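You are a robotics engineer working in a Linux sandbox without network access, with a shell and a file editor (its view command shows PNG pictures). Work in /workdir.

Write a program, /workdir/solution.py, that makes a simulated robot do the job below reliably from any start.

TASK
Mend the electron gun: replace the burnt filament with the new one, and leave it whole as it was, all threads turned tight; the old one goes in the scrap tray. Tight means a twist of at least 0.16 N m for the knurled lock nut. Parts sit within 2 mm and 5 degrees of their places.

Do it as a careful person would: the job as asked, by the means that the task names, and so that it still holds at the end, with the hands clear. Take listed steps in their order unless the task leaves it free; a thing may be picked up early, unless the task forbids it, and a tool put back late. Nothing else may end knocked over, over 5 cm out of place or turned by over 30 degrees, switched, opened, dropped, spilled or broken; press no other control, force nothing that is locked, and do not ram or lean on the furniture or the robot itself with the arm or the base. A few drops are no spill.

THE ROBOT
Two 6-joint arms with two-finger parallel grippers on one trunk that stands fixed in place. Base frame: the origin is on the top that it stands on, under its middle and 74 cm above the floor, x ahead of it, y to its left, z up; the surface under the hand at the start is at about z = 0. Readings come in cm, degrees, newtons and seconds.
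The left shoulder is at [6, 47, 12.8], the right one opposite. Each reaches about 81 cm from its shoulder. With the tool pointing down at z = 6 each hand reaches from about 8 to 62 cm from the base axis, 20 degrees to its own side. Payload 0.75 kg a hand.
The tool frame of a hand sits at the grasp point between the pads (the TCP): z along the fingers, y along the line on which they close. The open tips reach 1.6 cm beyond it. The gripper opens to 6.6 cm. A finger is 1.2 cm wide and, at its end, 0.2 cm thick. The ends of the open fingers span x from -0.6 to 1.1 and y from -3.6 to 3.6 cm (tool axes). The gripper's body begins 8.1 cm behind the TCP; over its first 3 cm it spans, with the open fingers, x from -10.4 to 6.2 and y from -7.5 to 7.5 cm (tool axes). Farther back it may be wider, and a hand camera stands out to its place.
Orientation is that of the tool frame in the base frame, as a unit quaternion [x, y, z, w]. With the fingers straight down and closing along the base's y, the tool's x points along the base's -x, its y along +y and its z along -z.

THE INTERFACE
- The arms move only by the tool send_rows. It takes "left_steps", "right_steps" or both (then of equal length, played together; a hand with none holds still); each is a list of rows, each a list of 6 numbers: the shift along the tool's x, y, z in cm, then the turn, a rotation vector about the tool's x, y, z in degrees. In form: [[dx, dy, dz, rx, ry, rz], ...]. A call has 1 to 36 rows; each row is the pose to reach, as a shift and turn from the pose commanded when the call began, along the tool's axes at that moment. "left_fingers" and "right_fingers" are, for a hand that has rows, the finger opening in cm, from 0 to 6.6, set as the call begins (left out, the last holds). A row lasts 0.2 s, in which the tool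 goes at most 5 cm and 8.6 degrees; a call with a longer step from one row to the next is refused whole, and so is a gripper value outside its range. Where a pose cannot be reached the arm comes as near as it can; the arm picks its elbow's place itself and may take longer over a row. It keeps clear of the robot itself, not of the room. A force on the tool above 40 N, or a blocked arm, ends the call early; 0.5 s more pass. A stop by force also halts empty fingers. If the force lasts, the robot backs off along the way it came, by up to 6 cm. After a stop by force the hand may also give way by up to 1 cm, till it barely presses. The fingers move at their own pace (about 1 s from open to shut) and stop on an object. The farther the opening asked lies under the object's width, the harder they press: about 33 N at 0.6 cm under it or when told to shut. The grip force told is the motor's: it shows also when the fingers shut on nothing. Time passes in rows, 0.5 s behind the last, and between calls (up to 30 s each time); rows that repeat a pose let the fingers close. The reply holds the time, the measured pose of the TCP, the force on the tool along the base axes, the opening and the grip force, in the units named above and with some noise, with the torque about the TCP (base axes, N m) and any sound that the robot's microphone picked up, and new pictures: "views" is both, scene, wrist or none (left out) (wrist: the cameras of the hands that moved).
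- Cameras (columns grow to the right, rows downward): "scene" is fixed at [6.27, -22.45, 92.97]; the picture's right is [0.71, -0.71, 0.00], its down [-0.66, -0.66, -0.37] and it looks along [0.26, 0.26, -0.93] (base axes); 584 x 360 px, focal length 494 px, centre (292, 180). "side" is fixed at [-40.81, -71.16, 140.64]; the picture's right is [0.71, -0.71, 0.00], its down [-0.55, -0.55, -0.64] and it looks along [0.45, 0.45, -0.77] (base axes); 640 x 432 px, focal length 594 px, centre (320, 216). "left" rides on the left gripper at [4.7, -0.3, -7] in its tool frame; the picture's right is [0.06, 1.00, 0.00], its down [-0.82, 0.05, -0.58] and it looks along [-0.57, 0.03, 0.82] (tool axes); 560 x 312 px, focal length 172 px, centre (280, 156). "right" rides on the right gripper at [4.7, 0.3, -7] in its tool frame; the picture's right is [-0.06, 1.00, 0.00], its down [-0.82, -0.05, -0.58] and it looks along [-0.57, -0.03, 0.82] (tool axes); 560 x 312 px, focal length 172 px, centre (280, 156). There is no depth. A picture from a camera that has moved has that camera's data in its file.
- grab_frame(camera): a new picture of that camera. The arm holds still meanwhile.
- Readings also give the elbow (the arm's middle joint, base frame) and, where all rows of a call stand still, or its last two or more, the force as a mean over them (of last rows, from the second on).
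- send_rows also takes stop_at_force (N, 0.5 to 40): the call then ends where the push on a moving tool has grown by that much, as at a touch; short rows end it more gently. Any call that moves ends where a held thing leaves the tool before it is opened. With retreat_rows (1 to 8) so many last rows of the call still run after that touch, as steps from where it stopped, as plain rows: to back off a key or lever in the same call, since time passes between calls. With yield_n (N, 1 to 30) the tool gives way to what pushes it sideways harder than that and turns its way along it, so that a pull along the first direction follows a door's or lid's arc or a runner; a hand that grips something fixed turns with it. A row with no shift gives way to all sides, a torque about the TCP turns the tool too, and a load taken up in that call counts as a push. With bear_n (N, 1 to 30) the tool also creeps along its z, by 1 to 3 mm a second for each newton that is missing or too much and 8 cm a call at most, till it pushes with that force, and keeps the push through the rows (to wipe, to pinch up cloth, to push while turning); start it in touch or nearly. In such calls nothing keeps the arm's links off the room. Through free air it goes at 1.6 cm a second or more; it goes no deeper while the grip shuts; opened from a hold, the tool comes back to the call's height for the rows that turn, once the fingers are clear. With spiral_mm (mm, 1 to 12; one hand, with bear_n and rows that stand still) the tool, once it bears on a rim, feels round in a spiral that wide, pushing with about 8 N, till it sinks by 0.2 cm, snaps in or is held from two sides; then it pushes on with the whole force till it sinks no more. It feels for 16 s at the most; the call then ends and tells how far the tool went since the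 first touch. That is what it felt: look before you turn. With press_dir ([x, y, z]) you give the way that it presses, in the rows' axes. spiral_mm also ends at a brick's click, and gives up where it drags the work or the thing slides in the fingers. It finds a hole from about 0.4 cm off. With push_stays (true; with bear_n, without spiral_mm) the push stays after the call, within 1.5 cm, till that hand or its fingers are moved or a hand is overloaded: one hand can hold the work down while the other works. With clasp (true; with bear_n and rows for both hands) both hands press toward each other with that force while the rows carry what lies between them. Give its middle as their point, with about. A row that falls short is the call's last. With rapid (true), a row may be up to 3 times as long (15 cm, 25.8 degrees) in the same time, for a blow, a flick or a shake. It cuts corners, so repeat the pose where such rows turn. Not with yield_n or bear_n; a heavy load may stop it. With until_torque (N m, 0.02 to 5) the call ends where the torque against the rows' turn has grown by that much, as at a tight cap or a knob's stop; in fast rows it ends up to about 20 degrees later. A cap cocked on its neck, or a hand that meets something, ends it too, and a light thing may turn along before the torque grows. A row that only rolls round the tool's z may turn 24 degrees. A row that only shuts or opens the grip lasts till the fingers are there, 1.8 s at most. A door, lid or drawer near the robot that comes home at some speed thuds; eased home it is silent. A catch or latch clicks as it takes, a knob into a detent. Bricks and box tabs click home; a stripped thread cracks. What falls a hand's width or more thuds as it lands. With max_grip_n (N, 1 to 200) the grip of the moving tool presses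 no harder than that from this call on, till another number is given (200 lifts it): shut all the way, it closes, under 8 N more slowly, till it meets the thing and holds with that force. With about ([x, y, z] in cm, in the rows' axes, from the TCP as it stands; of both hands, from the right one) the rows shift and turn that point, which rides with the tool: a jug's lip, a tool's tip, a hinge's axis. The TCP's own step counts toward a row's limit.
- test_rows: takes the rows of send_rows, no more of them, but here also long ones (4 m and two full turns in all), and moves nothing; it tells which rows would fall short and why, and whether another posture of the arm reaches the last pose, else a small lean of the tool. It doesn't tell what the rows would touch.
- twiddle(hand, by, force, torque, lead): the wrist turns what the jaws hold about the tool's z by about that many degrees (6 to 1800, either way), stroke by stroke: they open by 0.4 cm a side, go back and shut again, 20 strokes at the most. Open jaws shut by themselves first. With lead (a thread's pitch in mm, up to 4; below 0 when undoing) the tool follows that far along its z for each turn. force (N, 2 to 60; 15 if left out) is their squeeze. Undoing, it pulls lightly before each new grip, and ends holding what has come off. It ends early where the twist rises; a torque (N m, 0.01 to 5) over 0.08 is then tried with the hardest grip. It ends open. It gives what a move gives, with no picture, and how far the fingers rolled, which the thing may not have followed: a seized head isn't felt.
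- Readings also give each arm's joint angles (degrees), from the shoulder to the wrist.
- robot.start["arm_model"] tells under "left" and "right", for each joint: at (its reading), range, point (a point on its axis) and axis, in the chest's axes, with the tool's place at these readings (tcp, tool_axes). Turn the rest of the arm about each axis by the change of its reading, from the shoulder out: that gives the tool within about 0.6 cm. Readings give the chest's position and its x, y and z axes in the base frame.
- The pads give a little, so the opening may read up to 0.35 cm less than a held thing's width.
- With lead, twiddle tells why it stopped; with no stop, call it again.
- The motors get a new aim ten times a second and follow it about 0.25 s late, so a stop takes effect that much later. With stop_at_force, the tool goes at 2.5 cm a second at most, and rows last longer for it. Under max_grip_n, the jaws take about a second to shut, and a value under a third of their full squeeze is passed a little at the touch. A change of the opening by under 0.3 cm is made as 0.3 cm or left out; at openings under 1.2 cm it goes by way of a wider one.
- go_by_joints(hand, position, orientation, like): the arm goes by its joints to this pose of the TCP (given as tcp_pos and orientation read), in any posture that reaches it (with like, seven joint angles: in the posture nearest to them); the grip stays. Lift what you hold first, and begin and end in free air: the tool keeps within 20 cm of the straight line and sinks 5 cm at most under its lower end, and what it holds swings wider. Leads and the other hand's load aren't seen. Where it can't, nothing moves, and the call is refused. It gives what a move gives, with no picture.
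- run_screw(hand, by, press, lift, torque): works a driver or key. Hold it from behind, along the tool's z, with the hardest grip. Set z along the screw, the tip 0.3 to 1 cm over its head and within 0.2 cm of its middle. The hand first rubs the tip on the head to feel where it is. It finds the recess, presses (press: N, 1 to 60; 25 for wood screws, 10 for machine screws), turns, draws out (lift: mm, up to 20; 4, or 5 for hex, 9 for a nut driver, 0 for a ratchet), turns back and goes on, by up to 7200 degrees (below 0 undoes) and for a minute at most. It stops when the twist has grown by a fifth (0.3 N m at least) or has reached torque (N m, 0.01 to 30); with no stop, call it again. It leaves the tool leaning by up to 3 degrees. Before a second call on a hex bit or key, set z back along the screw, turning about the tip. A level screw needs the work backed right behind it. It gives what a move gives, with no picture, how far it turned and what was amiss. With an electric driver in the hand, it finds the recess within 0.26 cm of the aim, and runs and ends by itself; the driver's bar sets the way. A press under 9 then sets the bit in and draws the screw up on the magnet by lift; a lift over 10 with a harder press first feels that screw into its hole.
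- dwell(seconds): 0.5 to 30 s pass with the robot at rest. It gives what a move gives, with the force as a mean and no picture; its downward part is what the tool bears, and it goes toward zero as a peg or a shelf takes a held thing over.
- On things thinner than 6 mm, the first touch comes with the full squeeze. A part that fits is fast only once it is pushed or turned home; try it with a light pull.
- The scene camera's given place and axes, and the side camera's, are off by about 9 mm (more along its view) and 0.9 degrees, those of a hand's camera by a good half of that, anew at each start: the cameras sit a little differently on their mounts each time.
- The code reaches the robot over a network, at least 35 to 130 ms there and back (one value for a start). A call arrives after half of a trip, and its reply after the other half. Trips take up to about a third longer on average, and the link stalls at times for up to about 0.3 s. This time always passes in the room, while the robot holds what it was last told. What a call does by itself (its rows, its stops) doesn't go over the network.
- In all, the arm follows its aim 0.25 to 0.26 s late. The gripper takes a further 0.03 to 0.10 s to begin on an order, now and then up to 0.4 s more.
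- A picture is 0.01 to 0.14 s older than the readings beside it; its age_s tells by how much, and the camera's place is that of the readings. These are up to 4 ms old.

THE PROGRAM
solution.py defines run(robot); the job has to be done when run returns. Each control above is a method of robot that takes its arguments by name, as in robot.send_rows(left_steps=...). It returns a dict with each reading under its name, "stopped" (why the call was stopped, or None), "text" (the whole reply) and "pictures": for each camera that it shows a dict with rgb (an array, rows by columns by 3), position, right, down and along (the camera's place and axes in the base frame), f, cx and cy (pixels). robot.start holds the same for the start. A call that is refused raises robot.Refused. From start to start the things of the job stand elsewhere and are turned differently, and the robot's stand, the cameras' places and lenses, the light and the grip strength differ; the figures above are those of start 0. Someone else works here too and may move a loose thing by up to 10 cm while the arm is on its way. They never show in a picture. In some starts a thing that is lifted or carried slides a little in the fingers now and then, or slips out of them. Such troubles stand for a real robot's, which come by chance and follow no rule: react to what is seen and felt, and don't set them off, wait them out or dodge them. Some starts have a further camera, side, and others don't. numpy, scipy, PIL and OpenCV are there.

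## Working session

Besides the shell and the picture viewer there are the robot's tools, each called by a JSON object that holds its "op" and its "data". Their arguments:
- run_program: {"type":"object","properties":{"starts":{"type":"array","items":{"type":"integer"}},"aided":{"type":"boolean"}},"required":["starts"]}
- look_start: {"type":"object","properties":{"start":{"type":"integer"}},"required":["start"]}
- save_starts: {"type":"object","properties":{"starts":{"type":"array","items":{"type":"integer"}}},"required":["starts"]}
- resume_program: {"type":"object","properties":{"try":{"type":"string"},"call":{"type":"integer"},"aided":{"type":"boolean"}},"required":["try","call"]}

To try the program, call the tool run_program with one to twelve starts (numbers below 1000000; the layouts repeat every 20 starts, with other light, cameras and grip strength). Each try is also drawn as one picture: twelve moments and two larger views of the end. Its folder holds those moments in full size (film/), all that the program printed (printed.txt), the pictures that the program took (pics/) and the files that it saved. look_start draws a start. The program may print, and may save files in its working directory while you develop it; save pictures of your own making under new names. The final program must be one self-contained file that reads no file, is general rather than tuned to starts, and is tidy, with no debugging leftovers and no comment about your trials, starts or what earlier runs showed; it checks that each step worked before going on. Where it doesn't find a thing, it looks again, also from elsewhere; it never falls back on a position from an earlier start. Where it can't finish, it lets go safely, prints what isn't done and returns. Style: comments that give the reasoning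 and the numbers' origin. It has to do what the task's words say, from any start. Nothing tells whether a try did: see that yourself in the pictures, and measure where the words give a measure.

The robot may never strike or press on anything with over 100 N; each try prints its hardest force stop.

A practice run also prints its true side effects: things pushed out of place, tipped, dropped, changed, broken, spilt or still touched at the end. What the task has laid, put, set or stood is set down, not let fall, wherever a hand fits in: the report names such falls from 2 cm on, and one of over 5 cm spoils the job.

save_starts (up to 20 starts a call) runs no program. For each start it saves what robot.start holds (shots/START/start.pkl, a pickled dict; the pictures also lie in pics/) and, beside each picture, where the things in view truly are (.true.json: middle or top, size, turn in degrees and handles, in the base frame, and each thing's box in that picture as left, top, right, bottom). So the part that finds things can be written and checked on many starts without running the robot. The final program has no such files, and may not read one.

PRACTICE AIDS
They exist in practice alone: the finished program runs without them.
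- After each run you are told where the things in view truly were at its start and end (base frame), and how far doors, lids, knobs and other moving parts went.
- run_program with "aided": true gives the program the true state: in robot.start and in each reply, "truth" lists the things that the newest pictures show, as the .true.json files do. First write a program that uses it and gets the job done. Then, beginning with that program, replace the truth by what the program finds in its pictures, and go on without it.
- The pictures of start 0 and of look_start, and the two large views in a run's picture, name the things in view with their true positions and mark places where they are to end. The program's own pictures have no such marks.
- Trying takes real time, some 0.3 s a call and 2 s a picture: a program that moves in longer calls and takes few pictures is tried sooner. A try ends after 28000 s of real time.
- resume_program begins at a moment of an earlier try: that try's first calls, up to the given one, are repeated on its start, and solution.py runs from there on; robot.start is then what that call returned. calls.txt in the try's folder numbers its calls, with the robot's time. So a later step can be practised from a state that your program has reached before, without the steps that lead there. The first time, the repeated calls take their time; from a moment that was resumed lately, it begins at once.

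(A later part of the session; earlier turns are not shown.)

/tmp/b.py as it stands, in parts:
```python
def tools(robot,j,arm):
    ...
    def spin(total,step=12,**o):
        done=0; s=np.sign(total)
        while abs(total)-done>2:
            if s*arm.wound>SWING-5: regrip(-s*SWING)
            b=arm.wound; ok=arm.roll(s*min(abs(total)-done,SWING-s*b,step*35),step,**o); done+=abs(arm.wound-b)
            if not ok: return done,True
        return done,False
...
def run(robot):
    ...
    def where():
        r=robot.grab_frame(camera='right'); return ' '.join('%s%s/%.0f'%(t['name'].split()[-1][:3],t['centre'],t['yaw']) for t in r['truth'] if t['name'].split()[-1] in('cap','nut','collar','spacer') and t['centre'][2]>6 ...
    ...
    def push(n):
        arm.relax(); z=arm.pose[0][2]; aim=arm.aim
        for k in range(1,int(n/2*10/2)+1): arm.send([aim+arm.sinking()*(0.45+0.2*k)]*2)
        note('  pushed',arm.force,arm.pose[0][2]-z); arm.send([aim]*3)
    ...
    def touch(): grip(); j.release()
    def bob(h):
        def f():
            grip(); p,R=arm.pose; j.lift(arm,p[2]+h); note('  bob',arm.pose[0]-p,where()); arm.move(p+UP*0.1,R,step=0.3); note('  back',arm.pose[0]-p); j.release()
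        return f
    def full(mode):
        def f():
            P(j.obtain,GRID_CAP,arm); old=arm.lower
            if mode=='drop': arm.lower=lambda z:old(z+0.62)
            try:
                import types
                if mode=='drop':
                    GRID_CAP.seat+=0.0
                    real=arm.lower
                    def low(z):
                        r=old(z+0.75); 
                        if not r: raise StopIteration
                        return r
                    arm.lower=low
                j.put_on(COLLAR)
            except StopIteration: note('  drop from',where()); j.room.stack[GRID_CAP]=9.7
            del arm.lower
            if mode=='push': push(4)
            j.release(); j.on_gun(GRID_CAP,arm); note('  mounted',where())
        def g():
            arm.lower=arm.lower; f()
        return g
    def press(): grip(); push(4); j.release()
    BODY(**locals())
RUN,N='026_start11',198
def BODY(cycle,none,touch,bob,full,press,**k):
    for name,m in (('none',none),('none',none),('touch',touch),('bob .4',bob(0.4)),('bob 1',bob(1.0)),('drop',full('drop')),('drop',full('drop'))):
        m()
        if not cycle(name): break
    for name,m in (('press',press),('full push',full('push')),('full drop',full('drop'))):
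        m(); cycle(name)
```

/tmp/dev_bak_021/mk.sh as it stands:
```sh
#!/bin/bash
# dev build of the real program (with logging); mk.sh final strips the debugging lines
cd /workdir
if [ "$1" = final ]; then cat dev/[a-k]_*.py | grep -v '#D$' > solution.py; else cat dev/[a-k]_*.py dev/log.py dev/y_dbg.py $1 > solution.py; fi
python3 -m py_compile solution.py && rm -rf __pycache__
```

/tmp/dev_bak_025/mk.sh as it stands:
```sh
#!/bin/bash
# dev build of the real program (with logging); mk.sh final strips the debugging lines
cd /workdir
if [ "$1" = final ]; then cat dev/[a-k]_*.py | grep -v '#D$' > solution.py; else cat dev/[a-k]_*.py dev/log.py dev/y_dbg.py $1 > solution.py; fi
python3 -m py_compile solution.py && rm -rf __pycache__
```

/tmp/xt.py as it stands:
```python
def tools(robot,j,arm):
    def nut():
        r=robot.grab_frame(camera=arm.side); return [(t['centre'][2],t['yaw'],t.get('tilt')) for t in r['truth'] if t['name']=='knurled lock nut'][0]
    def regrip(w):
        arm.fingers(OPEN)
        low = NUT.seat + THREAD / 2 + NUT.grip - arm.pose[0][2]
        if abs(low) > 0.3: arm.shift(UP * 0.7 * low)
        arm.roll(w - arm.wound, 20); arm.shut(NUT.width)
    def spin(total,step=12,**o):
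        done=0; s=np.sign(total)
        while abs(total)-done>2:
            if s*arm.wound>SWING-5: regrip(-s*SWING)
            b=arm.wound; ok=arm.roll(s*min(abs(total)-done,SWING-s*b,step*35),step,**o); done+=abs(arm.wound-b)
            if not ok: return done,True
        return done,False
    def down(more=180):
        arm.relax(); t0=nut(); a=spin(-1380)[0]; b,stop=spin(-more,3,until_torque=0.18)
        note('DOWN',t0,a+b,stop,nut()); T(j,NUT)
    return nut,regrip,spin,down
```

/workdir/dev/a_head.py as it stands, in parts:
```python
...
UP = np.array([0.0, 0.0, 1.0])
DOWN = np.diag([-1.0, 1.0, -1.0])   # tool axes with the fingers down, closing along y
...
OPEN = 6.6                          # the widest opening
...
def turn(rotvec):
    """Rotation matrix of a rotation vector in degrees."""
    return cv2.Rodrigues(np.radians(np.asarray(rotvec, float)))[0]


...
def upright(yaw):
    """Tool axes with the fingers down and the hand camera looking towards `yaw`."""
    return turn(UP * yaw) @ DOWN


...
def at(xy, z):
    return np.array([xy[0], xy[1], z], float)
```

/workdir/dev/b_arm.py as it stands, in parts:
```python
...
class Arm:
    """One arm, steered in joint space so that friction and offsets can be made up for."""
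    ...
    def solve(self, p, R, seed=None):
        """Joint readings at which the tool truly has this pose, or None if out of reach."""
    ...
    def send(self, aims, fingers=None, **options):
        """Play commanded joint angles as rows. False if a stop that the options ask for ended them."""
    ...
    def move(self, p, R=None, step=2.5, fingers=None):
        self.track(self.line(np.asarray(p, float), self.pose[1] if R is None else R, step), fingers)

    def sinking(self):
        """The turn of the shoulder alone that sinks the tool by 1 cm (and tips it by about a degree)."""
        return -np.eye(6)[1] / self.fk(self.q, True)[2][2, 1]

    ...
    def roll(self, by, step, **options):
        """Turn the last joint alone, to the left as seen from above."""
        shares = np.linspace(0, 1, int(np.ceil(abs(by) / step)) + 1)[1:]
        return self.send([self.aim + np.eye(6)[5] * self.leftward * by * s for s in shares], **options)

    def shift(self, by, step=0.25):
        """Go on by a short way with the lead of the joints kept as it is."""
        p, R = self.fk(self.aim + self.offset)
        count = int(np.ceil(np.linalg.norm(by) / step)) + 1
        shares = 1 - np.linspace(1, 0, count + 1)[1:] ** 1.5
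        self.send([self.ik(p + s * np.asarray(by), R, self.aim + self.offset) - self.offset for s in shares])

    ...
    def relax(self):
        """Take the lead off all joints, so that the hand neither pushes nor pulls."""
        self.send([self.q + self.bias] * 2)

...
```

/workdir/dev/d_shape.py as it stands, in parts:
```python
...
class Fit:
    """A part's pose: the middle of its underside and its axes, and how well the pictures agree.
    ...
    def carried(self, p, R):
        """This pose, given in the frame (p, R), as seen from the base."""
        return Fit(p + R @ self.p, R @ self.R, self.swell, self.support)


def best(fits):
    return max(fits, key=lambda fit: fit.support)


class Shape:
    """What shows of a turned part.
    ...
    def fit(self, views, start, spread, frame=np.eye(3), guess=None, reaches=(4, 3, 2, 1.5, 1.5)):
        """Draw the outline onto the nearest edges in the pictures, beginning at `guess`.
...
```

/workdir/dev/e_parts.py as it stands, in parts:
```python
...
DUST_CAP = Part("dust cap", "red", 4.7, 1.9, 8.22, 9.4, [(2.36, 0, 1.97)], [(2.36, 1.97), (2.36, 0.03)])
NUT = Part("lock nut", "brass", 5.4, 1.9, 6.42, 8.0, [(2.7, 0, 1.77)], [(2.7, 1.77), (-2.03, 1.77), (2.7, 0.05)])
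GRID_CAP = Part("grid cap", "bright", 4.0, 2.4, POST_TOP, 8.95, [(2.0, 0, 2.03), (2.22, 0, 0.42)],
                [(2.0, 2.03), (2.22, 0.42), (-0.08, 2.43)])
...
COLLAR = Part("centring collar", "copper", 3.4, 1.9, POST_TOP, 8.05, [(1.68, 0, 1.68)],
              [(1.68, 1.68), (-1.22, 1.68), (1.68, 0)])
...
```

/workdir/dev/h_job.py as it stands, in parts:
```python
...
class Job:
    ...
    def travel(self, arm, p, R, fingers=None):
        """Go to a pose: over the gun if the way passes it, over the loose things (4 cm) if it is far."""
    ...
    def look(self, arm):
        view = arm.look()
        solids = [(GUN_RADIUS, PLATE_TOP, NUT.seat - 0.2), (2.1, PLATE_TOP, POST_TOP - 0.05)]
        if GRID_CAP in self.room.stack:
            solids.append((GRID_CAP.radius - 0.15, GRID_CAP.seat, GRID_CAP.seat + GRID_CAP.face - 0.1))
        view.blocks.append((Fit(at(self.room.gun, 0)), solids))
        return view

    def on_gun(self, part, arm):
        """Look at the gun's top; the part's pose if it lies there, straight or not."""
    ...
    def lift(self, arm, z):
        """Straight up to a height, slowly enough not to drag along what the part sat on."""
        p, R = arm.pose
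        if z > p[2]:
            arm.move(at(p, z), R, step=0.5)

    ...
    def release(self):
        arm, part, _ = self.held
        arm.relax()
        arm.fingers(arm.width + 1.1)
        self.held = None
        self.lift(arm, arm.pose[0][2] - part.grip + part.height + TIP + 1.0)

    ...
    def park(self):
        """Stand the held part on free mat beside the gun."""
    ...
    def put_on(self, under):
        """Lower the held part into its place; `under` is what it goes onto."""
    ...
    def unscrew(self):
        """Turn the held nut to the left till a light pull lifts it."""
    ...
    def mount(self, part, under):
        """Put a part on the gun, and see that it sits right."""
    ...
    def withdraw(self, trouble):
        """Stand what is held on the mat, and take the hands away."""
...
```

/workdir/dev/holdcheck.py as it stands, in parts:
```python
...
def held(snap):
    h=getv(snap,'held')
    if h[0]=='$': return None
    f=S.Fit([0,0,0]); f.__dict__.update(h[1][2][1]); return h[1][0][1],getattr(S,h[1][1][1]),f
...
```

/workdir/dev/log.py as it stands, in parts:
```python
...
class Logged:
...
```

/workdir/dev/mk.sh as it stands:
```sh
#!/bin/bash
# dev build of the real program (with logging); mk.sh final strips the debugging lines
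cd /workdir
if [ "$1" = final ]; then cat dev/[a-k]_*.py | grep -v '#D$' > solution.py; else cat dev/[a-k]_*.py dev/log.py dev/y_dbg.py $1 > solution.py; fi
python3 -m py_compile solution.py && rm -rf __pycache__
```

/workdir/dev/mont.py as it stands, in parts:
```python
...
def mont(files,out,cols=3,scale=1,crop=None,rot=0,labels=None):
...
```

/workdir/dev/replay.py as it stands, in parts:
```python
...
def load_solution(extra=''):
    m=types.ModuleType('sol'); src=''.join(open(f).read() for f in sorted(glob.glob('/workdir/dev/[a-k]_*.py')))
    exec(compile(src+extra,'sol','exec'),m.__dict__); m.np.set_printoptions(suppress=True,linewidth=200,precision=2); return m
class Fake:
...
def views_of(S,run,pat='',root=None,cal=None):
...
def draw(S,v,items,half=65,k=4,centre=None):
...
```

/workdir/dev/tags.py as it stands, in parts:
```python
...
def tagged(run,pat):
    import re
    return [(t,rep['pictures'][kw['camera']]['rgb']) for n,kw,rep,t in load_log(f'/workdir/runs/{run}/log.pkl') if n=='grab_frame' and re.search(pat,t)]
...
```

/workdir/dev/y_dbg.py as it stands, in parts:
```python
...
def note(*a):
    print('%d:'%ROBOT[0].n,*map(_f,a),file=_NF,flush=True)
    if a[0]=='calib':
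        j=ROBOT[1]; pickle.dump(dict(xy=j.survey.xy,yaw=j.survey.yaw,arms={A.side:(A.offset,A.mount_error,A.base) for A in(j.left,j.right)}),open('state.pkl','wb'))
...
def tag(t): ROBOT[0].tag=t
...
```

```bash
cd /workdir && python3 - <<'E'
s=open('/tmp/e5.py').read()
a=s.index("    def full(mode):"); b=s.index("    def press():")
s=s[:a]+'''    def full(mode):
        def f():
            P(j.obtain,GRID_CAP,arm); j.put_on(COLLAR)
            if mode=='push': push(4)
            j.release(); j.on_gun(GRID_CAP,arm); note('  mounted',where())
        return f
    def side(label):
        for yaw in (60,):
            R=turn(UP*yaw)@turn([0,-50,0])@DOWN; p=at(j.room.gun,7.6); back=p-R[:,2]*7
            j.travel(arm,at(back,15),upright(yaw),OPEN); arm.move(at(back,15),R); arm.move(back,R); arm.move(p-R[:,2]*0.5,R,step=1)
            tag('side '+label); j.look(arm); j.look(arm); tag(''); note('side',label,where()); arm.move(back,R); arm.move(at(back,15),upright(0))
'''+s[b:]
s=s[:s.index("def BODY")]+'''def BODY(cycle,none,touch,bob,full,press,side,**k):
    side('orig'); touch(); side('touch'); bob(0.4)(); side('bob')
    for k in range(4): full('')(); side('full%d'%k)
'''
open('/tmp/e6.py','w').write(s)
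E
cat /tmp/xt.py /tmp/e6.py > /tmp/b.py && dev/mk.sh /tmp/b.py; python3 - <<'E'
import sys; sys.path.insert(0,'/workdir/dev'); from replay import *
S=load_solution(); np=S.np
start=pickle.load(open('/workdir/runs/026_start11/log.pkl','rb'))[2]; a=S.Arm(Fake(start),'right')
R=S.turn(S.UP*60)@S.turn([0,-50,0])@S.DOWN; p=S.at((23,-.5),7.6); print(R[:,2],p+R@a.mount[0],(R@a.mount[1])[:,2])
for q in (p,p-7*R[:,2],S.at(p-7*R[:,2],15)): print(a.solve(q,R))
E
```

```text
[ 0.38  0.66 -0.64] [18.53 -7.54  8.48] [ 0.53  0.84 -0.08]
[ 74.29  12.8  119.79 -98.53  11.02 107.95]
[ 76.88  -1.13 127.96 -71.12  13.59  81.61]
[ 76.88  -4.48 125.23 -51.26  16.56  61.07]
```

```bash
cd /workdir && python3 - <<'E'
import sys; sys.path.insert(0,'/workdir/dev'); from replay import *
S=load_solution(); np=S.np
start=pickle.load(open('/workdir/runs/026_start11/log.pkl','rb'))[2]; a=S.Arm(Fake(start),'right'); print(a.limits.T)
for yaw in (40,90,110,130):
  R=S.turn(S.UP*yaw)@S.turn([0,-50,0])@S.DOWN; p=S.at((23,-.5),7.6)
  print(yaw,[a.solve(q,R) for q in (p,p-7*R[:,2],S.at(p-7*R[:,2],15))])
E
```

```text
[[-175. -104.    2. -175. -105. -175.]
 [ 175.   70.  178.  175.  126.  175.]]
40 [array([ 81.8 ,  16.45, 113.98, -76.79,  31.61, 104.46]), array([ 87.97,   5.22, 119.76, -67.7 ,  37.93,  98.  ]), array([ 87.98,   2.2 , 117.19, -61.46,  40.34,  89.97])]
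90 [array([  61.43,   14.24,  117.5 ,   84.91,   21.57, -103.89]), array([ 56.68,   1.45, 124.7 ,  71.32,  26.36, -92.31]), array([ 56.68,  -1.76, 122.05,  61.  ,  28.75, -80.68])]
110 [array([  55.33,   19.42,  109.08,   69.94,   41.68, -106.23]), array([  48.4 ,   10.04,  113.02,   63.16,   49.01, -102.37]), array([ 48.4 ,   7.24, 110.52,  59.3 ,  51.56, -96.33])]
130 [array([  52.37,   26.8 ,   96.46,   59.06,   60.67, -110.5 ]), array([  45.39,   21.2 ,   95.93,   54.68,   69.07, -108.48]), array([  45.39,   18.91,   93.45,   53.32,   71.87, -104.39])]
```

```bash
cd /workdir && sed -i 's/for yaw in (60,):/for yaw in (40,):/' /tmp/e6.py && cat /tmp/xt.py /tmp/e6.py > /tmp/b.py && dev/mk.sh /tmp/b.py
```

```text
(no output)
```

{"op": "resume_program", "data": {"try": "026_start11", "call": 198, "aided": true}}

```text
start 11: the program crashed; ended at 886 s after 269 calls; force stops 0; side effects: none; picture: runs/033_start11/film.png
truly, at the start (base frame, cm): new filament middle [15.7, 14.2, 1.5], turned 75.0 degrees; dust cap middle [23.0, -0.5, 9.3], turned -90.0 degrees; knurled lock nut middle [23.0, -0.5, 7.3], turned -90.0 degrees; scrap top [37.0, 20.2, 0.4], turned -67.0 degrees; leaflet middle [55.5, 1.2, 13.3], turned -87.0 degrees; filament holder middle [25.5, 15.1, 0.8], turned -88.0 degrees; scrap tray middle [37.0, 20.2, 1.3], turned -67.0 degrees
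truly, at the end (base frame, cm): new filament middle [15.7, 14.2, 1.5], turned 75.0 degrees; centring collar middle [23.9, 0.0, 8.7], turned -91.0 degrees; copper spacer middle [24.3, 0.1, 9.2], turned -89.0 degrees; grid cap middle [13.9, -13.5, 1.2], turned -104.0 degrees; dust cap middle [21.7, -13.5, 1.1], turned -91.0 degrees; knurled lock nut middle [28.9, -14.9, 0.9], turned 159.0 degrees; burnt filament middle [23.0, -0.5, 7.9], turned -89.0 degrees; scrap top [37.0, 20.2, 0.4], turned -67.0 degrees; filament holder middle [25.5, 15.1, 0.8], turned -88.0 degrees; scrap tray middle [37.0, 20.2, 1.3], turned -67.0 degrees; leaflet middle [55.5, 1.2, 13.3], turned -87.0 degrees; curing box door middle [45.7, 73.9, 25.2], turned to 0.0 degrees (shut 0.0, open 110.0); curing box middle [35.1, 77.0, 24.5], turned 90.0 degrees
truly, parts that move: curing box door turns from 0 (shut) to 110 (open) degrees: 0 at the start, 0 to 0 on the way, 0 at the end
Traceback (most recent call last):
  File "solution.py", line 1621, in run
    BODY(**locals())
    ~~~~^^^^^^^^^^^^
  File "solution.py", line 1625, in BODY
    for k in range(4): full('')(); side('full%d'%k)
                       ~~~~~~~~^^
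  File "solution.py", line 1611, in f
    P(j.obtain,GRID_CAP,arm); j.put_on(COLLAR)
                              ~~~~~~~~^^^^^^^^
  File "solution.py", line 1321, in put_on
    raise Trouble(f"the {part.name} does not go into its place")
<run_path>.Trouble: the grid cap does not go into its place
```

```bash
cd /workdir && grep -h " side \|HITCH\|  bob\|  back\|mounted\|lowered\|gripped\|target" runs/033_start11/notes.txt | cut -c1-170 | head -40; python3 - <<'E'
import sys; sys.path.insert(0,'/workdir/dev'); from tags import *
T=tagged('033_start11','^side')[::2]
mont([x[1] for x in T],'/tmp/m.png',2,5,(215,85,345,185),labels=[x[0] for x in T])
E
```

```text
206: side orig cap[22.9, -0.6, 8.5]/-87
220: gripped grid cap miss [-0.10 0.04 0.00] w 3.94 in hand [-0.19 0.09 2.26] [-0.19 -0.47 0.03] -0.04 0.71
230: side touch cap[22.9, -0.6, 8.5]/-87
243: gripped grid cap miss [-0.04 0.05 0.06] w 3.94 in hand [-0.12 0.09 2.41] [-0.01 -0.63 -0.26] -0.10 0.78
245:   bob [-0.03 0.02 0.37] cap[22.8, -0.5, 8.9]/-88
246:   back [-0.04 0.09 0.28]
256: side bob cap[22.8, -0.4, 8.5]/-88
271: gripped grid cap miss [0.06 0.17 0.01] w 3.94 in hand [-0.06 0.05 2.32] [-0.31 0.66 -0.12] 0.44 0.54
274: target [0.01 0.10 0.02] 89.76 0.76
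298: lowered grid cap off [0.00 0.00] miss [0.01 -0.02] 2 True [0.07 0.01 -0.05] yaw 0
306:   mounted cap[23.0, -0.4, 8.5]/-92
313: side full0 cap[23.0, -0.4, 8.5]/-92
327: gripped grid cap miss [0.00 0.04 -0.03] w 3.94 in hand [-0.12 0.09 2.21] [-0.12 0.14 -0.37] 0.07 0.81
331: target [0.06 0.02 -0.01] 89.76 0.30
341: lowered grid cap off [0.00 0.00] miss [-0.04 0.01] 2 True [-0.10 0.15 2.19] yaw -0
344: target [0.09 0.02 -0.00] 89.76 0.31
358: lowered grid cap off [0.03 0.00] miss [0.03 -0.02] 7 True [0.14 0.13 2.36] yaw -0
361: target [0.05 0.07 -0.00] 89.76 0.19
371: lowered grid cap off [0.00 0.05] miss [0.01 -0.01] 3 True [0.07 0.08 2.32] yaw -0
374: target [0.18 0.01 -0.00] 89.76 0.31
384: lowered grid cap off [-0.05 -0.08] miss [0.04 0.01] 1 True [0.03 0.19 2.07] yaw -0
387: target [-0.06 -0.02 0.00] 89.76 0.19
398: lowered grid cap off [-0.03 0.10] miss [0.03 -0.02] 3 True [0.18 0.12 2.27] yaw -0
402: target [0.04 0.06 0.00] 89.76 0.20
411: lowered grid cap off [-0.12 -0.03] miss [-0.03 0.00] 3 True [0.00 0.02 2.60] yaw -0
414: target [0.21 0.03 -0.00] 89.76 0.31
423: lowered grid cap off [0.12 -0.03] miss [-0.01 0.02] 2 True [0.11 0.15 2.37] yaw -0
426: target [0.21 0.04 -0.00] 89.76 0.50
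438: lowered grid cap off [0.00 -0.12] miss [0.03 0.00] 6 True [0.06 0.05 2.49] yaw -0
441: target [0.22 0.06 -0.00] 89.76 0.48
449: lowered grid cap off [-0.08 0.10] miss [-0.00 -0.01] 2 True [0.06 0.09 2.52] yaw -0
```

View /tmp/m.png

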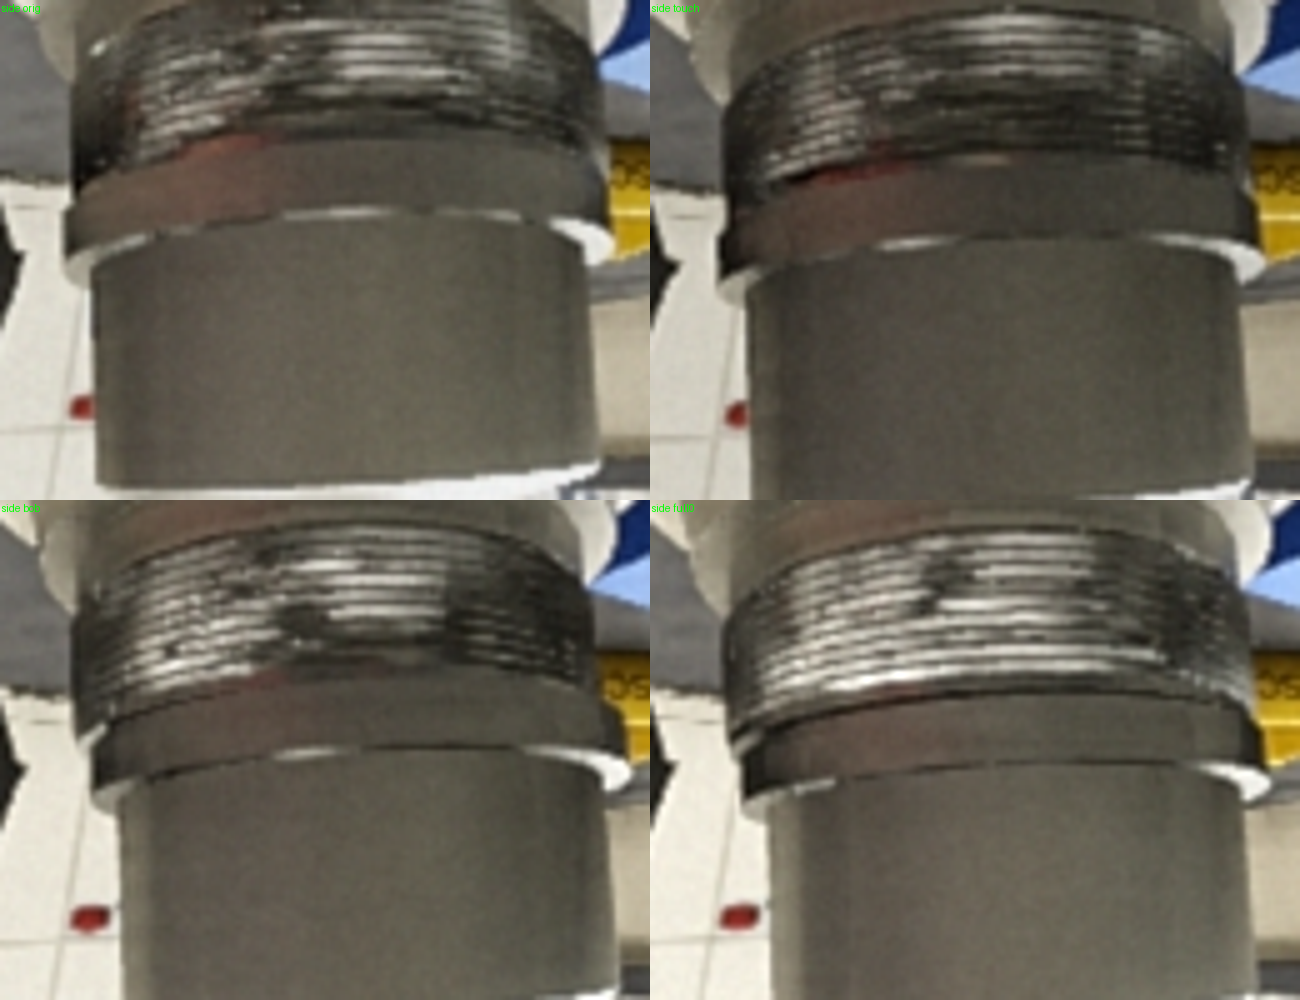

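```bash
cd /workdir; cat > /tmp/sv.py <<'E'
import sys; sys.path.insert(0,'/workdir/dev'); from replay import *; from mont import *
S=load_solution(); np=S.np
V=views_of(S,'033_start11','^side',root='026_start11',cal='026_start11')
cap=S.Shape(S.GRID_CAP.solids,[(2.0,2.03),(2.22,0.42)])
ims=[]
for v in V:
    t=[t for t in v.truth if t['name']=='grid cap'][0]
    st=S.Fit([*t['centre'][:2],7.22]); f=S.best(cap.fit([v],st,[.2,.2,.2,0,0,0,0],guess=S.Fit(st.p+[0,0,z]),reaches=(3,2,1.5,1.5)) for z in (-.15,0,.15))
    ref=S.Shape([(2.2,0,1.0)],[(2.2,0)]); s2=S.Fit([23,-.5,6.1])
    g=S.best(ref.fit([v],s2,[.02,.02,.3,0,0,0,0],guess=S.Fit(s2.p+[0,0,z]),reaches=(3,2,1.5,1.5)) for z in (-.2,0,.2))
    print(v.tag,f.p,'%.2f'%f.support,g.p,'%.2f'%g.support,'diff %.3f'%(f.p[2]-g.p[2]))
    ims.append(draw(S,v,[(cap,f),(ref,g)],half=70,k=4))
mont(ims[::2],'/tmp/m.png',2,1)
E
python3 /tmp/sv.py
```

```text
side orig [23.09 -0.41  7.2 ] 0.89 [23.01 -0.51  6.33] 0.54 diff 0.872
side orig [23.08 -0.42  7.2 ] 0.89 [23.   -0.5   6.33] 0.62 diff 0.869
side touch [23.03 -0.46  7.21] 0.81 [23.   -0.5   6.34] 0.62 diff 0.873
side touch [23.03 -0.46  7.21] 0.85 [23.   -0.5   6.34] 0.71 diff 0.872
side bob [22.97 -0.28  7.2 ] 0.83 [23.   -0.5   6.33] 0.58 diff 0.876
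side bob [22.97 -0.27  7.21] 0.82 [23.   -0.5   6.29] 0.55 diff 0.926
side full0 [23.14 -0.21  7.21] 0.87 [23.   -0.5   6.32] 0.62 diff 0.886
side full0 [23.15 -0.22  7.21] 0.86 [23.   -0.49  6.34] 0.77 diff 0.874
```

```bash
cd /workdir; cat > /tmp/e7.py <<'E'
def run(robot):
    robot=Logged(robot); robot.f=open('/dev/null','wb'); robot.g=robot.f; robot.snap=lambda:None
    j=Job(robot); arm=j.right; nut,regrip,spin,down=tools(robot,j,arm); P=j.persist
    rng=np.random.default_rng(int(abs(robot.start['right_tcp_pos'][0])*1e4+abs(robot.start['left_tcp_pos'][1])*100))
    def where():
        r=robot.grab_frame(camera='right'); g=np.round(j.room.gun*2)/2
        return ' '.join('%s(%.0f,%.0f,%.1f)%.0f'%(t['name'].split()[-1][:3],10*(t['centre'][0]-g[0]),10*(t['centre'][1]-g[1]),t['centre'][2],t['yaw']) for t in r['truth'] if t['name'].split()[-1] in('cap','collar','spacer') and t['centre'][2]>6)
    def cycle(label,clamp=False):
        P(j.obtain,NUT,arm); j.put_on(GRID_CAP); b=where(); arm.relax()
        s=spin(-1380)[0]; t,stop=spin(-130,3,until_torque=0.18)
        note('RESULT','R1' if stop else 'R2',label,'|',b)
        if clamp and not stop:
            spin(-260,3,until_torque=0.18); arm.roll(-15,1); note('RESULT  clamped',arm.torque[2])
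        j.unscrew(); j.lift(arm,13); j.room.stack.pop(NUT); j.park()
        return stop
    def grip():
        fit=j.on_gun(GRID_CAP,arm); P(j.grasp,arm,GRID_CAP,Fit(at(fit.p,GRID_CAP.seat)),0)
    def push(n):
        aim=arm.aim
        for k in range(12):
            arm.send([aim+arm.sinking()*(0.3+0.2*k)]*3)
            if arm.force[2]>n: break
        f=arm.force[2]; arm.send([aim]*3); return 'push %.0f'%f
    def bob(h):
        grip(); p,R=arm.pose; j.lift(arm,p[2]+h); w=where(); arm.move(p-UP*0.1,R,step=0.3); j.release(); return 'bob %.2f %s'%(h,w)
    def twist(by):
        grip(); arm.relax(); arm.roll(by,5); arm.roll(-by*1.3,5); j.release(); return 'twist'
    def press():
        grip(); arm.relax(); s=push(26); j.release(); return s
    def wiggle():
        grip(); p,R=arm.pose
        for d in ((.25,0),(0,.25),(-.25,0),(0,-.25),(0,0)): arm.move(at(j.room.gun+d,p[2]),R,step=0.3)
        j.release(); return 'wiggle'
    def full(off,park,hard):
        P(j.obtain,GRID_CAP,arm)
        if park: j.park(); P(j.obtain,GRID_CAP,arm)
        info=[]
        def low(s,z):
            if Arm0(s,z+1.0): return True
            if off is not None:
                a=rng.uniform(0,7); h=j.held[2].carried(*s.pose).p[:2]; s.shift(at(j.room.gun+off*np.array([np.cos(a),np.sin(a)])-h,0))
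            info.append(where()); return Arm0(s,z)
        Arm.lower=low
        try: j.put_on(COLLAR)
        finally: Arm.lower=Arm0
        info.append(where())
        if hard: arm.relax(); info.append(push(22))
        j.release(); j.on_gun(GRID_CAP,arm); info.append(where())
        return 'full off=%s park=%d '%(off,park)+' > '.join(info)
    Arm0=Arm.lower
    P(j.calibrate); P(j.remove,DUST_CAP); P(j.remove,NUT)
    r1=True; todo=list(rng.permutation(4))
    for k in range(7):
        try:
            if r1 and k==0 and rng.random()<0.4: label=bob(rng.choice([0.12,0.2]))
            elif not r1 and todo and rng.random()<0.5:
                m=todo.pop(); label=[lambda:twist(40),press,wiggle,lambda:'(clamp next)'][m]()
                if m==3: cycle(label,True); label='after clamp'
            else: label=full([None,0,0.25][rng.integers(3)],rng.random()<0.4,rng.random()<0.3)
            r1=cycle(label)
        except Trouble as t:
            note('RESULT ended',t); break
    j.withdraw(None)
E
cat /tmp/xt.py /tmp/e7.py > /tmp/b.py && dev/mk.sh /tmp/b.py
```

```text
(no output)
```

{"op": "run_program", "data": {"starts": [0,1,2,3,4,6,7,9,11,12,14,18], "aided": true}}

```text
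start 0: the program ran to its end; ended at 2925 s after 1542 calls; force stops 0; side effects: none; picture: runs/034_start0/film.png
truly, at the start (base frame, cm): new filament middle [31.5, -6.7, 1.5], turned -143.0 degrees; dust cap middle [23.0, -0.5, 9.3], turned -90.0 degrees; knurled lock nut middle [23.0, -0.5, 7.3], turned -90.0 degrees; scrap top [36.1, 7.0, 0.4], turned -90.0 degrees; leaflet middle [55.2, -6.0, 13.3], turned -88.0 degrees; filament holder middle [24.0, 13.5, 0.8], turned -91.0 degrees; scrap tray middle [36.1, 7.0, 1.3], turned -90.0 degrees
truly, at the end (base frame, cm): new filament middle [31.5, -6.7, 1.5], turned -143.0 degrees; grid cap middle [23.0, -0.5, 8.5], turned -74.0 degrees; dust cap middle [21.5, -13.3, 1.1], turned -91.0 degrees; knurled lock nut middle [27.8, -14.7, 0.9], turned -107.0 degrees; scrap top [36.1, 7.0, 0.4], turned -90.0 degrees; filament holder middle [24.0, 13.5, 0.8], turned -91.0 degrees; scrap tray middle [36.1, 7.0, 1.3], turned -90.0 degrees; curing box door middle [45.7, 73.9, 25.2], turned to 0.0 degrees (shut 0.0, open 110.0); curing box middle [35.1, 77.0, 24.5], turned 90.0 degrees
truly, parts that move: curing box door turns from 0 (shut) to 110 (open) degrees: 0 at the start, 0 to 0 on the way, 0 at the end

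start 1: the program ran to its end; ended at 3420 s after 1777 calls; force stops 0; side effects: none; picture: runs/034_start1/film.png
truly, at the start (base frame, cm): new filament middle [32.3, -2.4, 1.5], turned -5.0 degrees; dust cap middle [23.0, -0.5, 9.3], turned -90.0 degrees; knurled lock nut middle [23.0, -0.5, 7.3], turned -90.0 degrees; scrap top [36.0, 22.6, 0.4], turned -84.0 degrees; leaflet middle [53.5, -10.6, 13.3], turned -84.0 degrees; filament holder middle [23.1, 17.3, 0.8], turned -82.0 degrees; scrap tray middle [36.0, 22.6, 1.3], turned -84.0 degrees
truly, at the end (base frame, cm): new filament middle [32.3, -2.4, 1.5], turned -5.0 degrees; grid cap middle [22.9, -0.6, 8.5], turned -75.0 degrees; dust cap middle [21.7, -13.6, 1.1], turned -90.0 degrees; knurled lock nut middle [28.6, -13.3, 0.9], turned -167.0 degrees; scrap top [36.0, 22.6, 0.4], turned -84.0 degrees; filament holder middle [23.1, 17.3, 0.8], turned -82.0 degrees; scrap tray middle [36.0, 22.6, 1.3], turned -84.0 degrees; curing box door middle [45.7, 73.9, 25.2], turned to 0.0 degrees (shut 0.0, open 110.0); curing box middle [35.1, 77.0, 24.5], turned 90.0 degrees; leaflet middle [53.5, -10.6, 13.3], turned -84.0 degrees
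truly, parts that move: curing box door turns from 0 (shut) to 110 (open) degrees: 0 at the start, 0 to 0 on the way, 0 at the end

start 2: the program ran to its end; ended at 3310 s after 1730 calls; force stops 0; side effects: none; picture: runs/034_start2/film.png
truly, at the start (base frame, cm): new filament middle [9.1, 3.9, 1.5], turned 164.0 degrees; dust cap middle [18.0, -0.5, 9.3], turned -90.0 degrees; knurled lock nut middle [18.0, -0.5, 7.3], turned -90.0 degrees; scrap top [31.4, 17.1, 0.4], turned -76.0 degrees; leaflet middle [41.1, -12.7, 13.3], turned -91.0 degrees; scrap tray middle [31.4, 17.1, 1.3], turned -76.0 degrees; filament holder middle [19.7, 18.4, 0.8], turned -114.0 degrees
truly, at the end (base frame, cm): new filament middle [9.1, 3.9, 1.5], turned 164.0 degrees; grid cap middle [18.0, -0.6, 8.5], turned -45.0 degrees; dust cap middle [16.6, -13.4, 1.1], turned -90.0 degrees; knurled lock nut middle [9.3, -13.7, 0.9], turned -106.0 degrees; scrap top [31.4, 17.1, 0.4], turned -76.0 degrees; filament holder middle [19.7, 18.4, 0.8], turned -114.0 degrees; scrap tray middle [31.4, 17.1, 1.3], turned -76.0 degrees; leaflet middle [41.1, -12.7, 13.3], turned -91.0 degrees; curing box door middle [40.7, 73.9, 25.2], turned to 0.0 degrees (shut 0.0, open 110.0); curing box middle [30.1, 77.0, 24.5], turned 90.0 degrees
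truly, parts that move: curing box door turns from 0 (shut) to 110 (open) degrees: 0 at the start, 0 to 0 on the way, 0 at the end

start 3: the program ran to its end; ended at 3801 s after 1881 calls; force stops 0; side effects: none; picture: runs/034_start3/film.png
truly, at the start (base frame, cm): new filament middle [15.7, -0.7, 1.3], turned 89.0 degrees; dust cap middle [23.0, -0.5, 9.3], turned -90.0 degrees; knurled lock nut middle [23.0, -0.5, 7.3], turned -90.0 degrees; scrap top [35.0, 17.4, 0.4], turned -90.0 degrees; scrap tray middle [35.0, 17.4, 1.3], turned -90.0 degrees; filament holder middle [25.3, 17.7, 0.8], turned -109.0 degrees; leaflet middle [53.5, 2.8, 13.3], turned -96.0 degrees
truly, at the end (base frame, cm): new filament middle [15.7, -0.7, 1.3], turned 89.0 degrees; grid cap middle [23.0, -0.6, 8.5], turned -75.0 degrees; dust cap middle [21.5, -13.7, 1.1], turned -89.0 degrees; knurled lock nut middle [29.3, -13.3, 0.9], turned 43.0 degrees; scrap top [35.0, 17.4, 0.4], turned -90.0 degrees; filament holder middle [25.3, 17.7, 0.8], turned -109.0 degrees; scrap tray middle [35.0, 17.4, 1.3], turned -90.0 degrees; curing box door middle [45.7, 73.9, 25.2], turned to 0.0 degrees (shut 0.0, open 110.0); curing box middle [35.1, 77.0, 24.5], turned 90.0 degrees
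truly, parts that move: curing box door turns from 0 (shut) to 110 (open) degrees: 0 at the start, 0 to 0 on the way, 0 at the end
Hitch: the part left the right hand.

start 4: the program ran to its end; ended at 3786 s after 1890 calls; force stops 0; side effects: none; picture: runs/034_start4/film.png
truly, at the start (base frame, cm): new filament middle [26.8, 3.9, 1.5], turned 146.0 degrees; dust cap middle [18.0, -0.5, 9.3], turned -90.0 degrees; knurled lock nut middle [18.0, -0.5, 7.3], turned -90.0 degrees; scrap top [36.4, 17.1, 0.4], turned -108.0 degrees; leaflet middle [46.3, -14.1, 13.3], turned -82.0 degrees; filament holder middle [21.2, 16.7, 0.8], turned -91.0 degrees; scrap tray middle [36.4, 17.1, 1.3], turned -108.0 degrees
truly, at the end (base frame, cm): new filament middle [26.8, 3.9, 1.5], turned 146.0 degrees; grid cap middle [18.0, -0.5, 8.5], turned 108.0 degrees; dust cap middle [16.9, -13.5, 1.1], turned -90.0 degrees; knurled lock nut middle [24.0, -14.6, 0.9], turned -75.0 degrees; scrap top [36.4, 17.1, 0.4], turned -108.0 degrees; filament holder middle [21.2, 16.7, 0.8], turned -91.0 degrees; scrap tray middle [36.4, 17.1, 1.3], turned -108.0 degrees; leaflet middle [46.3, -14.1, 13.3], turned -82.0 degrees; curing box door middle [40.7, 73.9, 25.2], turned to 0.0 degrees (shut 0.0, open 110.0); curing box middle [30.1, 77.0, 24.5], turned 90.0 degrees
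truly, parts that move: curing box door turns from 0 (shut) to 110 (open) degrees: 0 at the start, 0 to 0 on the way, 0 at the end
Hitch: the part left the right hand.

start 6: the program ran to its end; ended at 3379 s after 1746 calls; force stops 0; side effects: none; picture: runs/034_start6/film.png
truly, at the start (base frame, cm): new filament middle [27.1, -3.3, 2.5], turned -25.0 degrees; dust cap middle [23.0, -0.5, 9.3], turned -90.0 degrees; knurled lock nut middle [23.0, -0.5, 7.3], turned -90.0 degrees; scrap top [31.8, 16.3, 0.4], turned -85.0 degrees; scrap tray middle [31.8, 16.3, 1.3], turned -85.0 degrees; filament holder middle [21.8, 19.6, 0.8], turned -95.0 degrees; leaflet middle [53.7, 8.4, 13.3], turned -88.0 degrees
truly, at the end (base frame, cm): new filament middle [27.1, -3.3, 2.5], turned -25.0 degrees; grid cap middle [23.1, -0.4, 8.5], turned 26.0 degrees; dust cap middle [21.7, -13.4, 1.1], turned -90.0 degrees; knurled lock nut middle [28.9, -13.4, 0.9], turned 166.0 degrees; scrap top [31.8, 16.3, 0.4], turned -85.0 degrees; filament holder middle [21.8, 19.6, 0.8], turned -95.0 degrees; scrap tray middle [31.8, 16.3, 1.3], turned -85.0 degrees

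start 7: the program ran to its end; ended at 3227 s after 1637 calls; force stops 0; side effects: none; picture: runs/034_start7/film.png
truly, at the start (base frame, cm): new filament middle [20.4, 8.1, 1.5], turned -45.0 degrees; dust cap middle [23.0, -0.5, 9.3], turned -90.0 degrees; knurled lock nut middle [23.0, -0.5, 7.3], turned -90.0 degrees; scrap top [36.0, 12.2, 0.4], turned -84.0 degrees; scrap tray middle [36.0, 12.2, 1.3], turned -84.0 degrees; filament holder middle [23.3, 16.6, 0.8], turned -122.0 degrees; leaflet middle [54.2, 4.1, 13.3], turned -87.0 degrees
truly, at the end (base frame, cm): new filament middle [20.4, 8.1, 1.5], turned -45.0 degrees; grid cap middle [23.1, -0.5, 8.5], turned 63.0 degrees; dust cap middle [21.7, -13.4, 1.1], turned -90.0 degrees; knurled lock nut middle [28.9, -15.0, 0.9], turned -105.0 degrees; scrap top [36.0, 12.2, 0.4], turned -84.0 degrees; filament holder middle [23.3, 16.6, 0.8], turned -122.0 degrees; scrap tray middle [36.0, 12.2, 1.3], turned -84.0 degrees; curing box door middle [45.7, 73.9, 25.2], turned to 0.0 degrees (shut 0.0, open 110.0); curing box middle [35.1, 77.0, 24.5], turned 90.0 degrees
truly, parts that move: curing box door turns from 0 (shut) to 110 (open) degrees: 0 at the start, 0 to 0 on the way, 0 at the end

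start 9: the program ran to its end; ended at 2179 s after 1116 calls; force stops 0; side effects: none; picture: runs/034_start9/film.png
truly, at the start (base frame, cm): new filament middle [11.2, 12.9, 1.3], turned -180.0 degrees; dust cap middle [23.0, -0.5, 9.3], turned -90.0 degrees; knurled lock nut middle [23.0, -0.5, 7.3], turned -90.0 degrees; scrap top [34.8, 15.8, 0.4], turned 77.0 degrees; leaflet middle [53.2, -2.8, 13.3], turned -92.0 degrees; scrap tray middle [34.8, 15.8, 1.3], turned 77.0 degrees; filament holder middle [23.1, 20.7, 0.8], turned -106.0 degrees; curing box door middle [45.7, 73.9, 25.2], turned to 0.0 degrees (shut 0.0, open 110.0)
truly, at the end (base frame, cm): new filament middle [11.2, 12.9, 1.3], turned -180.0 degrees; grid cap middle [23.0, -0.5, 8.5], turned 34.0 degrees; dust cap middle [21.5, -13.3, 1.1], turned -91.0 degrees; knurled lock nut middle [23.0, -0.5, 7.7], turned 97.0 degrees; scrap top [34.8, 15.8, 0.4], turned 77.0 degrees; filament holder middle [23.1, 20.7, 0.8], turned -106.0 degrees; scrap tray middle [34.8, 15.8, 1.3], turned 77.0 degrees; curing box door middle [45.7, 73.9, 25.2], turned to 0.0 degrees (shut 0.0, open 110.0); curing box middle [35.1, 77.0, 24.5], turned 90.0 degrees
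truly, parts that move: curing box door turns from 0 (shut) to 110 (open) degrees: 0 at the start, 0 to 0 on the way, 0 at the end

start 11: the program ran to its end; ended at 1113 s after 556 calls; force stops 1, the hardest at 40 N; side effects: none; picture: runs/034_start11/film.png
truly, at the start (base frame, cm): new filament middle [15.7, 14.2, 1.5], turned 75.0 degrees; dust cap middle [23.0, -0.5, 9.3], turned -90.0 degrees; knurled lock nut middle [23.0, -0.5, 7.3], turned -90.0 degrees; scrap top [37.0, 20.2, 0.4], turned -67.0 degrees; leaflet middle [55.5, 1.2, 13.3], turned -87.0 degrees; filament holder middle [25.5, 15.1, 0.8], turned -88.0 degrees; scrap tray middle [37.0, 20.2, 1.3], turned -67.0 degrees
truly, at the end (base frame, cm): new filament middle [15.7, 14.2, 1.5], turned 75.0 degrees; centring collar middle [23.0, -0.5, 8.0], turned -85.0 degrees; copper spacer middle [23.0, -0.6, 8.7], turned -84.0 degrees; grid cap middle [43.1, -1.5, 1.2], turned 22.0 degrees; dust cap middle [21.5, -13.2, 1.1], turned -89.0 degrees; knurled lock nut middle [29.0, -13.4, 0.9], turned -139.0 degrees; burnt filament middle [23.0, -0.5, 7.9], turned -88.0 degrees; scrap top [37.0, 20.2, 0.4], turned -67.0 degrees; filament holder middle [25.5, 15.1, 0.8], turned -88.0 degrees; scrap tray middle [37.0, 20.2, 1.3], turned -67.0 degrees; curing box door middle [45.7, 73.9, 25.2], turned to 0.0 degrees (shut 0.0, open 110.0); curing box middle [35.1, 77.0, 24.5], turned 90.0 degrees
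truly, parts that move: curing box door turns from 0 (shut) to 110 (open) degrees: 0 at the start, 0 to 0 on the way, 0 at the end
Hitch: the right arm was stopped: stopped in row 3 (right hand): the force on the tool passed its limit at 40 N (the readings are from after the stop); the commanded pose is now the measured one.
Hitch: the lock nut does not come off.

start 12: the program ran to its end; ended at 3634 s after 1887 calls; force stops 0; side effects: none; picture: runs/034_start12/film.png
truly, at the start (base frame, cm): new filament middle [25.0, -5.5, 2.5], turned 142.0 degrees; dust cap middle [23.0, -0.5, 9.3], turned -90.0 degrees; knurled lock nut middle [23.0, -0.5, 7.3], turned -90.0 degrees; scrap top [35.2, 15.7, 0.4], turned -88.0 degrees; scrap tray middle [35.2, 15.7, 1.3], turned -88.0 degrees; filament holder middle [24.2, 13.2, 0.8], turned -99.0 degrees; leaflet middle [52.1, 1.0, 13.3], turned -91.0 degrees
truly, at the end (base frame, cm): new filament middle [25.0, -5.5, 2.5], turned 142.0 degrees; grid cap middle [23.1, -0.4, 8.5], turned -74.0 degrees; dust cap middle [21.6, -13.5, 1.1], turned -91.0 degrees; knurled lock nut middle [28.9, -12.9, 0.9], turned 104.0 degrees; scrap top [35.2, 15.7, 0.4], turned -88.0 degrees; filament holder middle [24.2, 13.2, 0.8], turned -99.0 degrees; scrap tray middle [35.2, 15.7, 1.3], turned -88.0 degrees; curing box door middle [45.7, 73.9, 25.2], turned to 0.0 degrees (shut 0.0, open 110.0); curing box middle [35.1, 77.0, 24.5], turned 90.0 degrees
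truly, parts that move: curing box door turns from 0 (shut) to 110 (open) degrees: 0 at the start, 0 to 0 on the way, 0 at the end

start 14: the program ran to its end; ended at 3269 s after 1664 calls; force stops 0; side effects: none; picture: runs/034_start14/film.png
truly, at the start (base frame, cm): new filament middle [21.6, -8.3, 1.3], turned -7.0 degrees; dust cap middle [23.0, -0.5, 9.3], turned -90.0 degrees; knurled lock nut middle [23.0, -0.5, 7.3], turned -90.0 degrees; scrap top [33.9, 20.6, 0.4], turned -92.0 degrees; scrap tray middle [33.9, 20.6, 1.3], turned -92.0 degrees; filament holder middle [18.6, 13.4, 0.8], turned -130.0 degrees; leaflet middle [55.7, -1.6, 13.3], turned -88.0 degrees
truly, at the end (base frame, cm): new filament middle [21.6, -8.3, 1.3], turned -7.0 degrees; grid cap middle [23.0, -0.6, 8.5], turned -79.0 degrees; dust cap middle [25.8, -13.3, 1.1], turned -90.0 degrees; knurled lock nut middle [18.2, -13.5, 0.9], turned 11.0 degrees; scrap top [33.9, 20.6, 0.4], turned -92.0 degrees; scrap tray middle [33.9, 20.6, 1.3], turned -92.0 degrees; filament holder middle [18.6, 13.4, 0.8], turned -130.0 degrees; curing box door middle [45.7, 73.9, 25.2], turned to 0.0 degrees (shut 0.0, open 110.0); curing box middle [35.1, 77.0, 24.5], turned 90.0 degrees
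truly, parts that move: curing box door turns from 0 (shut) to 110 (open) degrees: 0 at the start, 0 to 0 on the way, 0 at the end

start 18: the program ran to its end; ended at 2852 s after 1497 calls; force stops 0; side effects: none; picture: runs/034_start18/film.png
truly, at the start (base frame, cm): new filament middle [19.6, 4.4, 2.5], turned 124.0 degrees; dust cap middle [18.0, -0.5, 9.3], turned -90.0 degrees; knurled lock nut middle [18.0, -0.5, 7.3], turned -90.0 degrees; scrap top [20.2, 20.1, 0.4], turned -92.0 degrees; leaflet middle [48.5, -7.5, 13.3], turned -87.0 degrees; filament holder middle [30.9, 3.1, 0.8], turned -97.0 degrees; scrap tray middle [20.2, 20.1, 1.3], turned -92.0 degrees; leaflet middle [72.6, 9.5, 13.3], turned 90.0 degrees
truly, at the end (base frame, cm): new filament middle [19.6, 4.4, 2.5], turned 124.0 degrees; centring collar middle [18.0, -0.6, 8.0], turned -91.0 degrees; copper spacer middle [18.0, -0.6, 8.7], turned -91.0 degrees; grid cap middle [10.7, -10.4, 1.2], turned -72.0 degrees; dust cap middle [16.8, -13.5, 1.1], turned -90.0 degrees; knurled lock nut middle [23.8, -14.7, 0.9], turned 131.0 degrees; burnt filament middle [18.0, -0.5, 7.9], turned -90.0 degrees; scrap top [20.2, 20.1, 0.4], turned -92.0 degrees; scrap tray middle [20.2, 20.1, 1.3], turned -92.0 degrees; curing box door middle [40.7, 73.9, 25.2], turned to 0.0 degrees (shut 0.0, open 110.0); curing box middle [30.1, 77.0, 24.5], turned 90.0 degrees; leaflet middle [48.5, -7.5, 13.3], turned -87.0 degrees; filament holder middle [30.9, 3.1, 0.8], turned -97.0 degrees
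truly, parts that move: curing box door turns from 0 (shut) to 110 (open) degrees: 0 at the start, 0 to 0 on the way, 0 at the end
Hitch: the part left the right hand.
```

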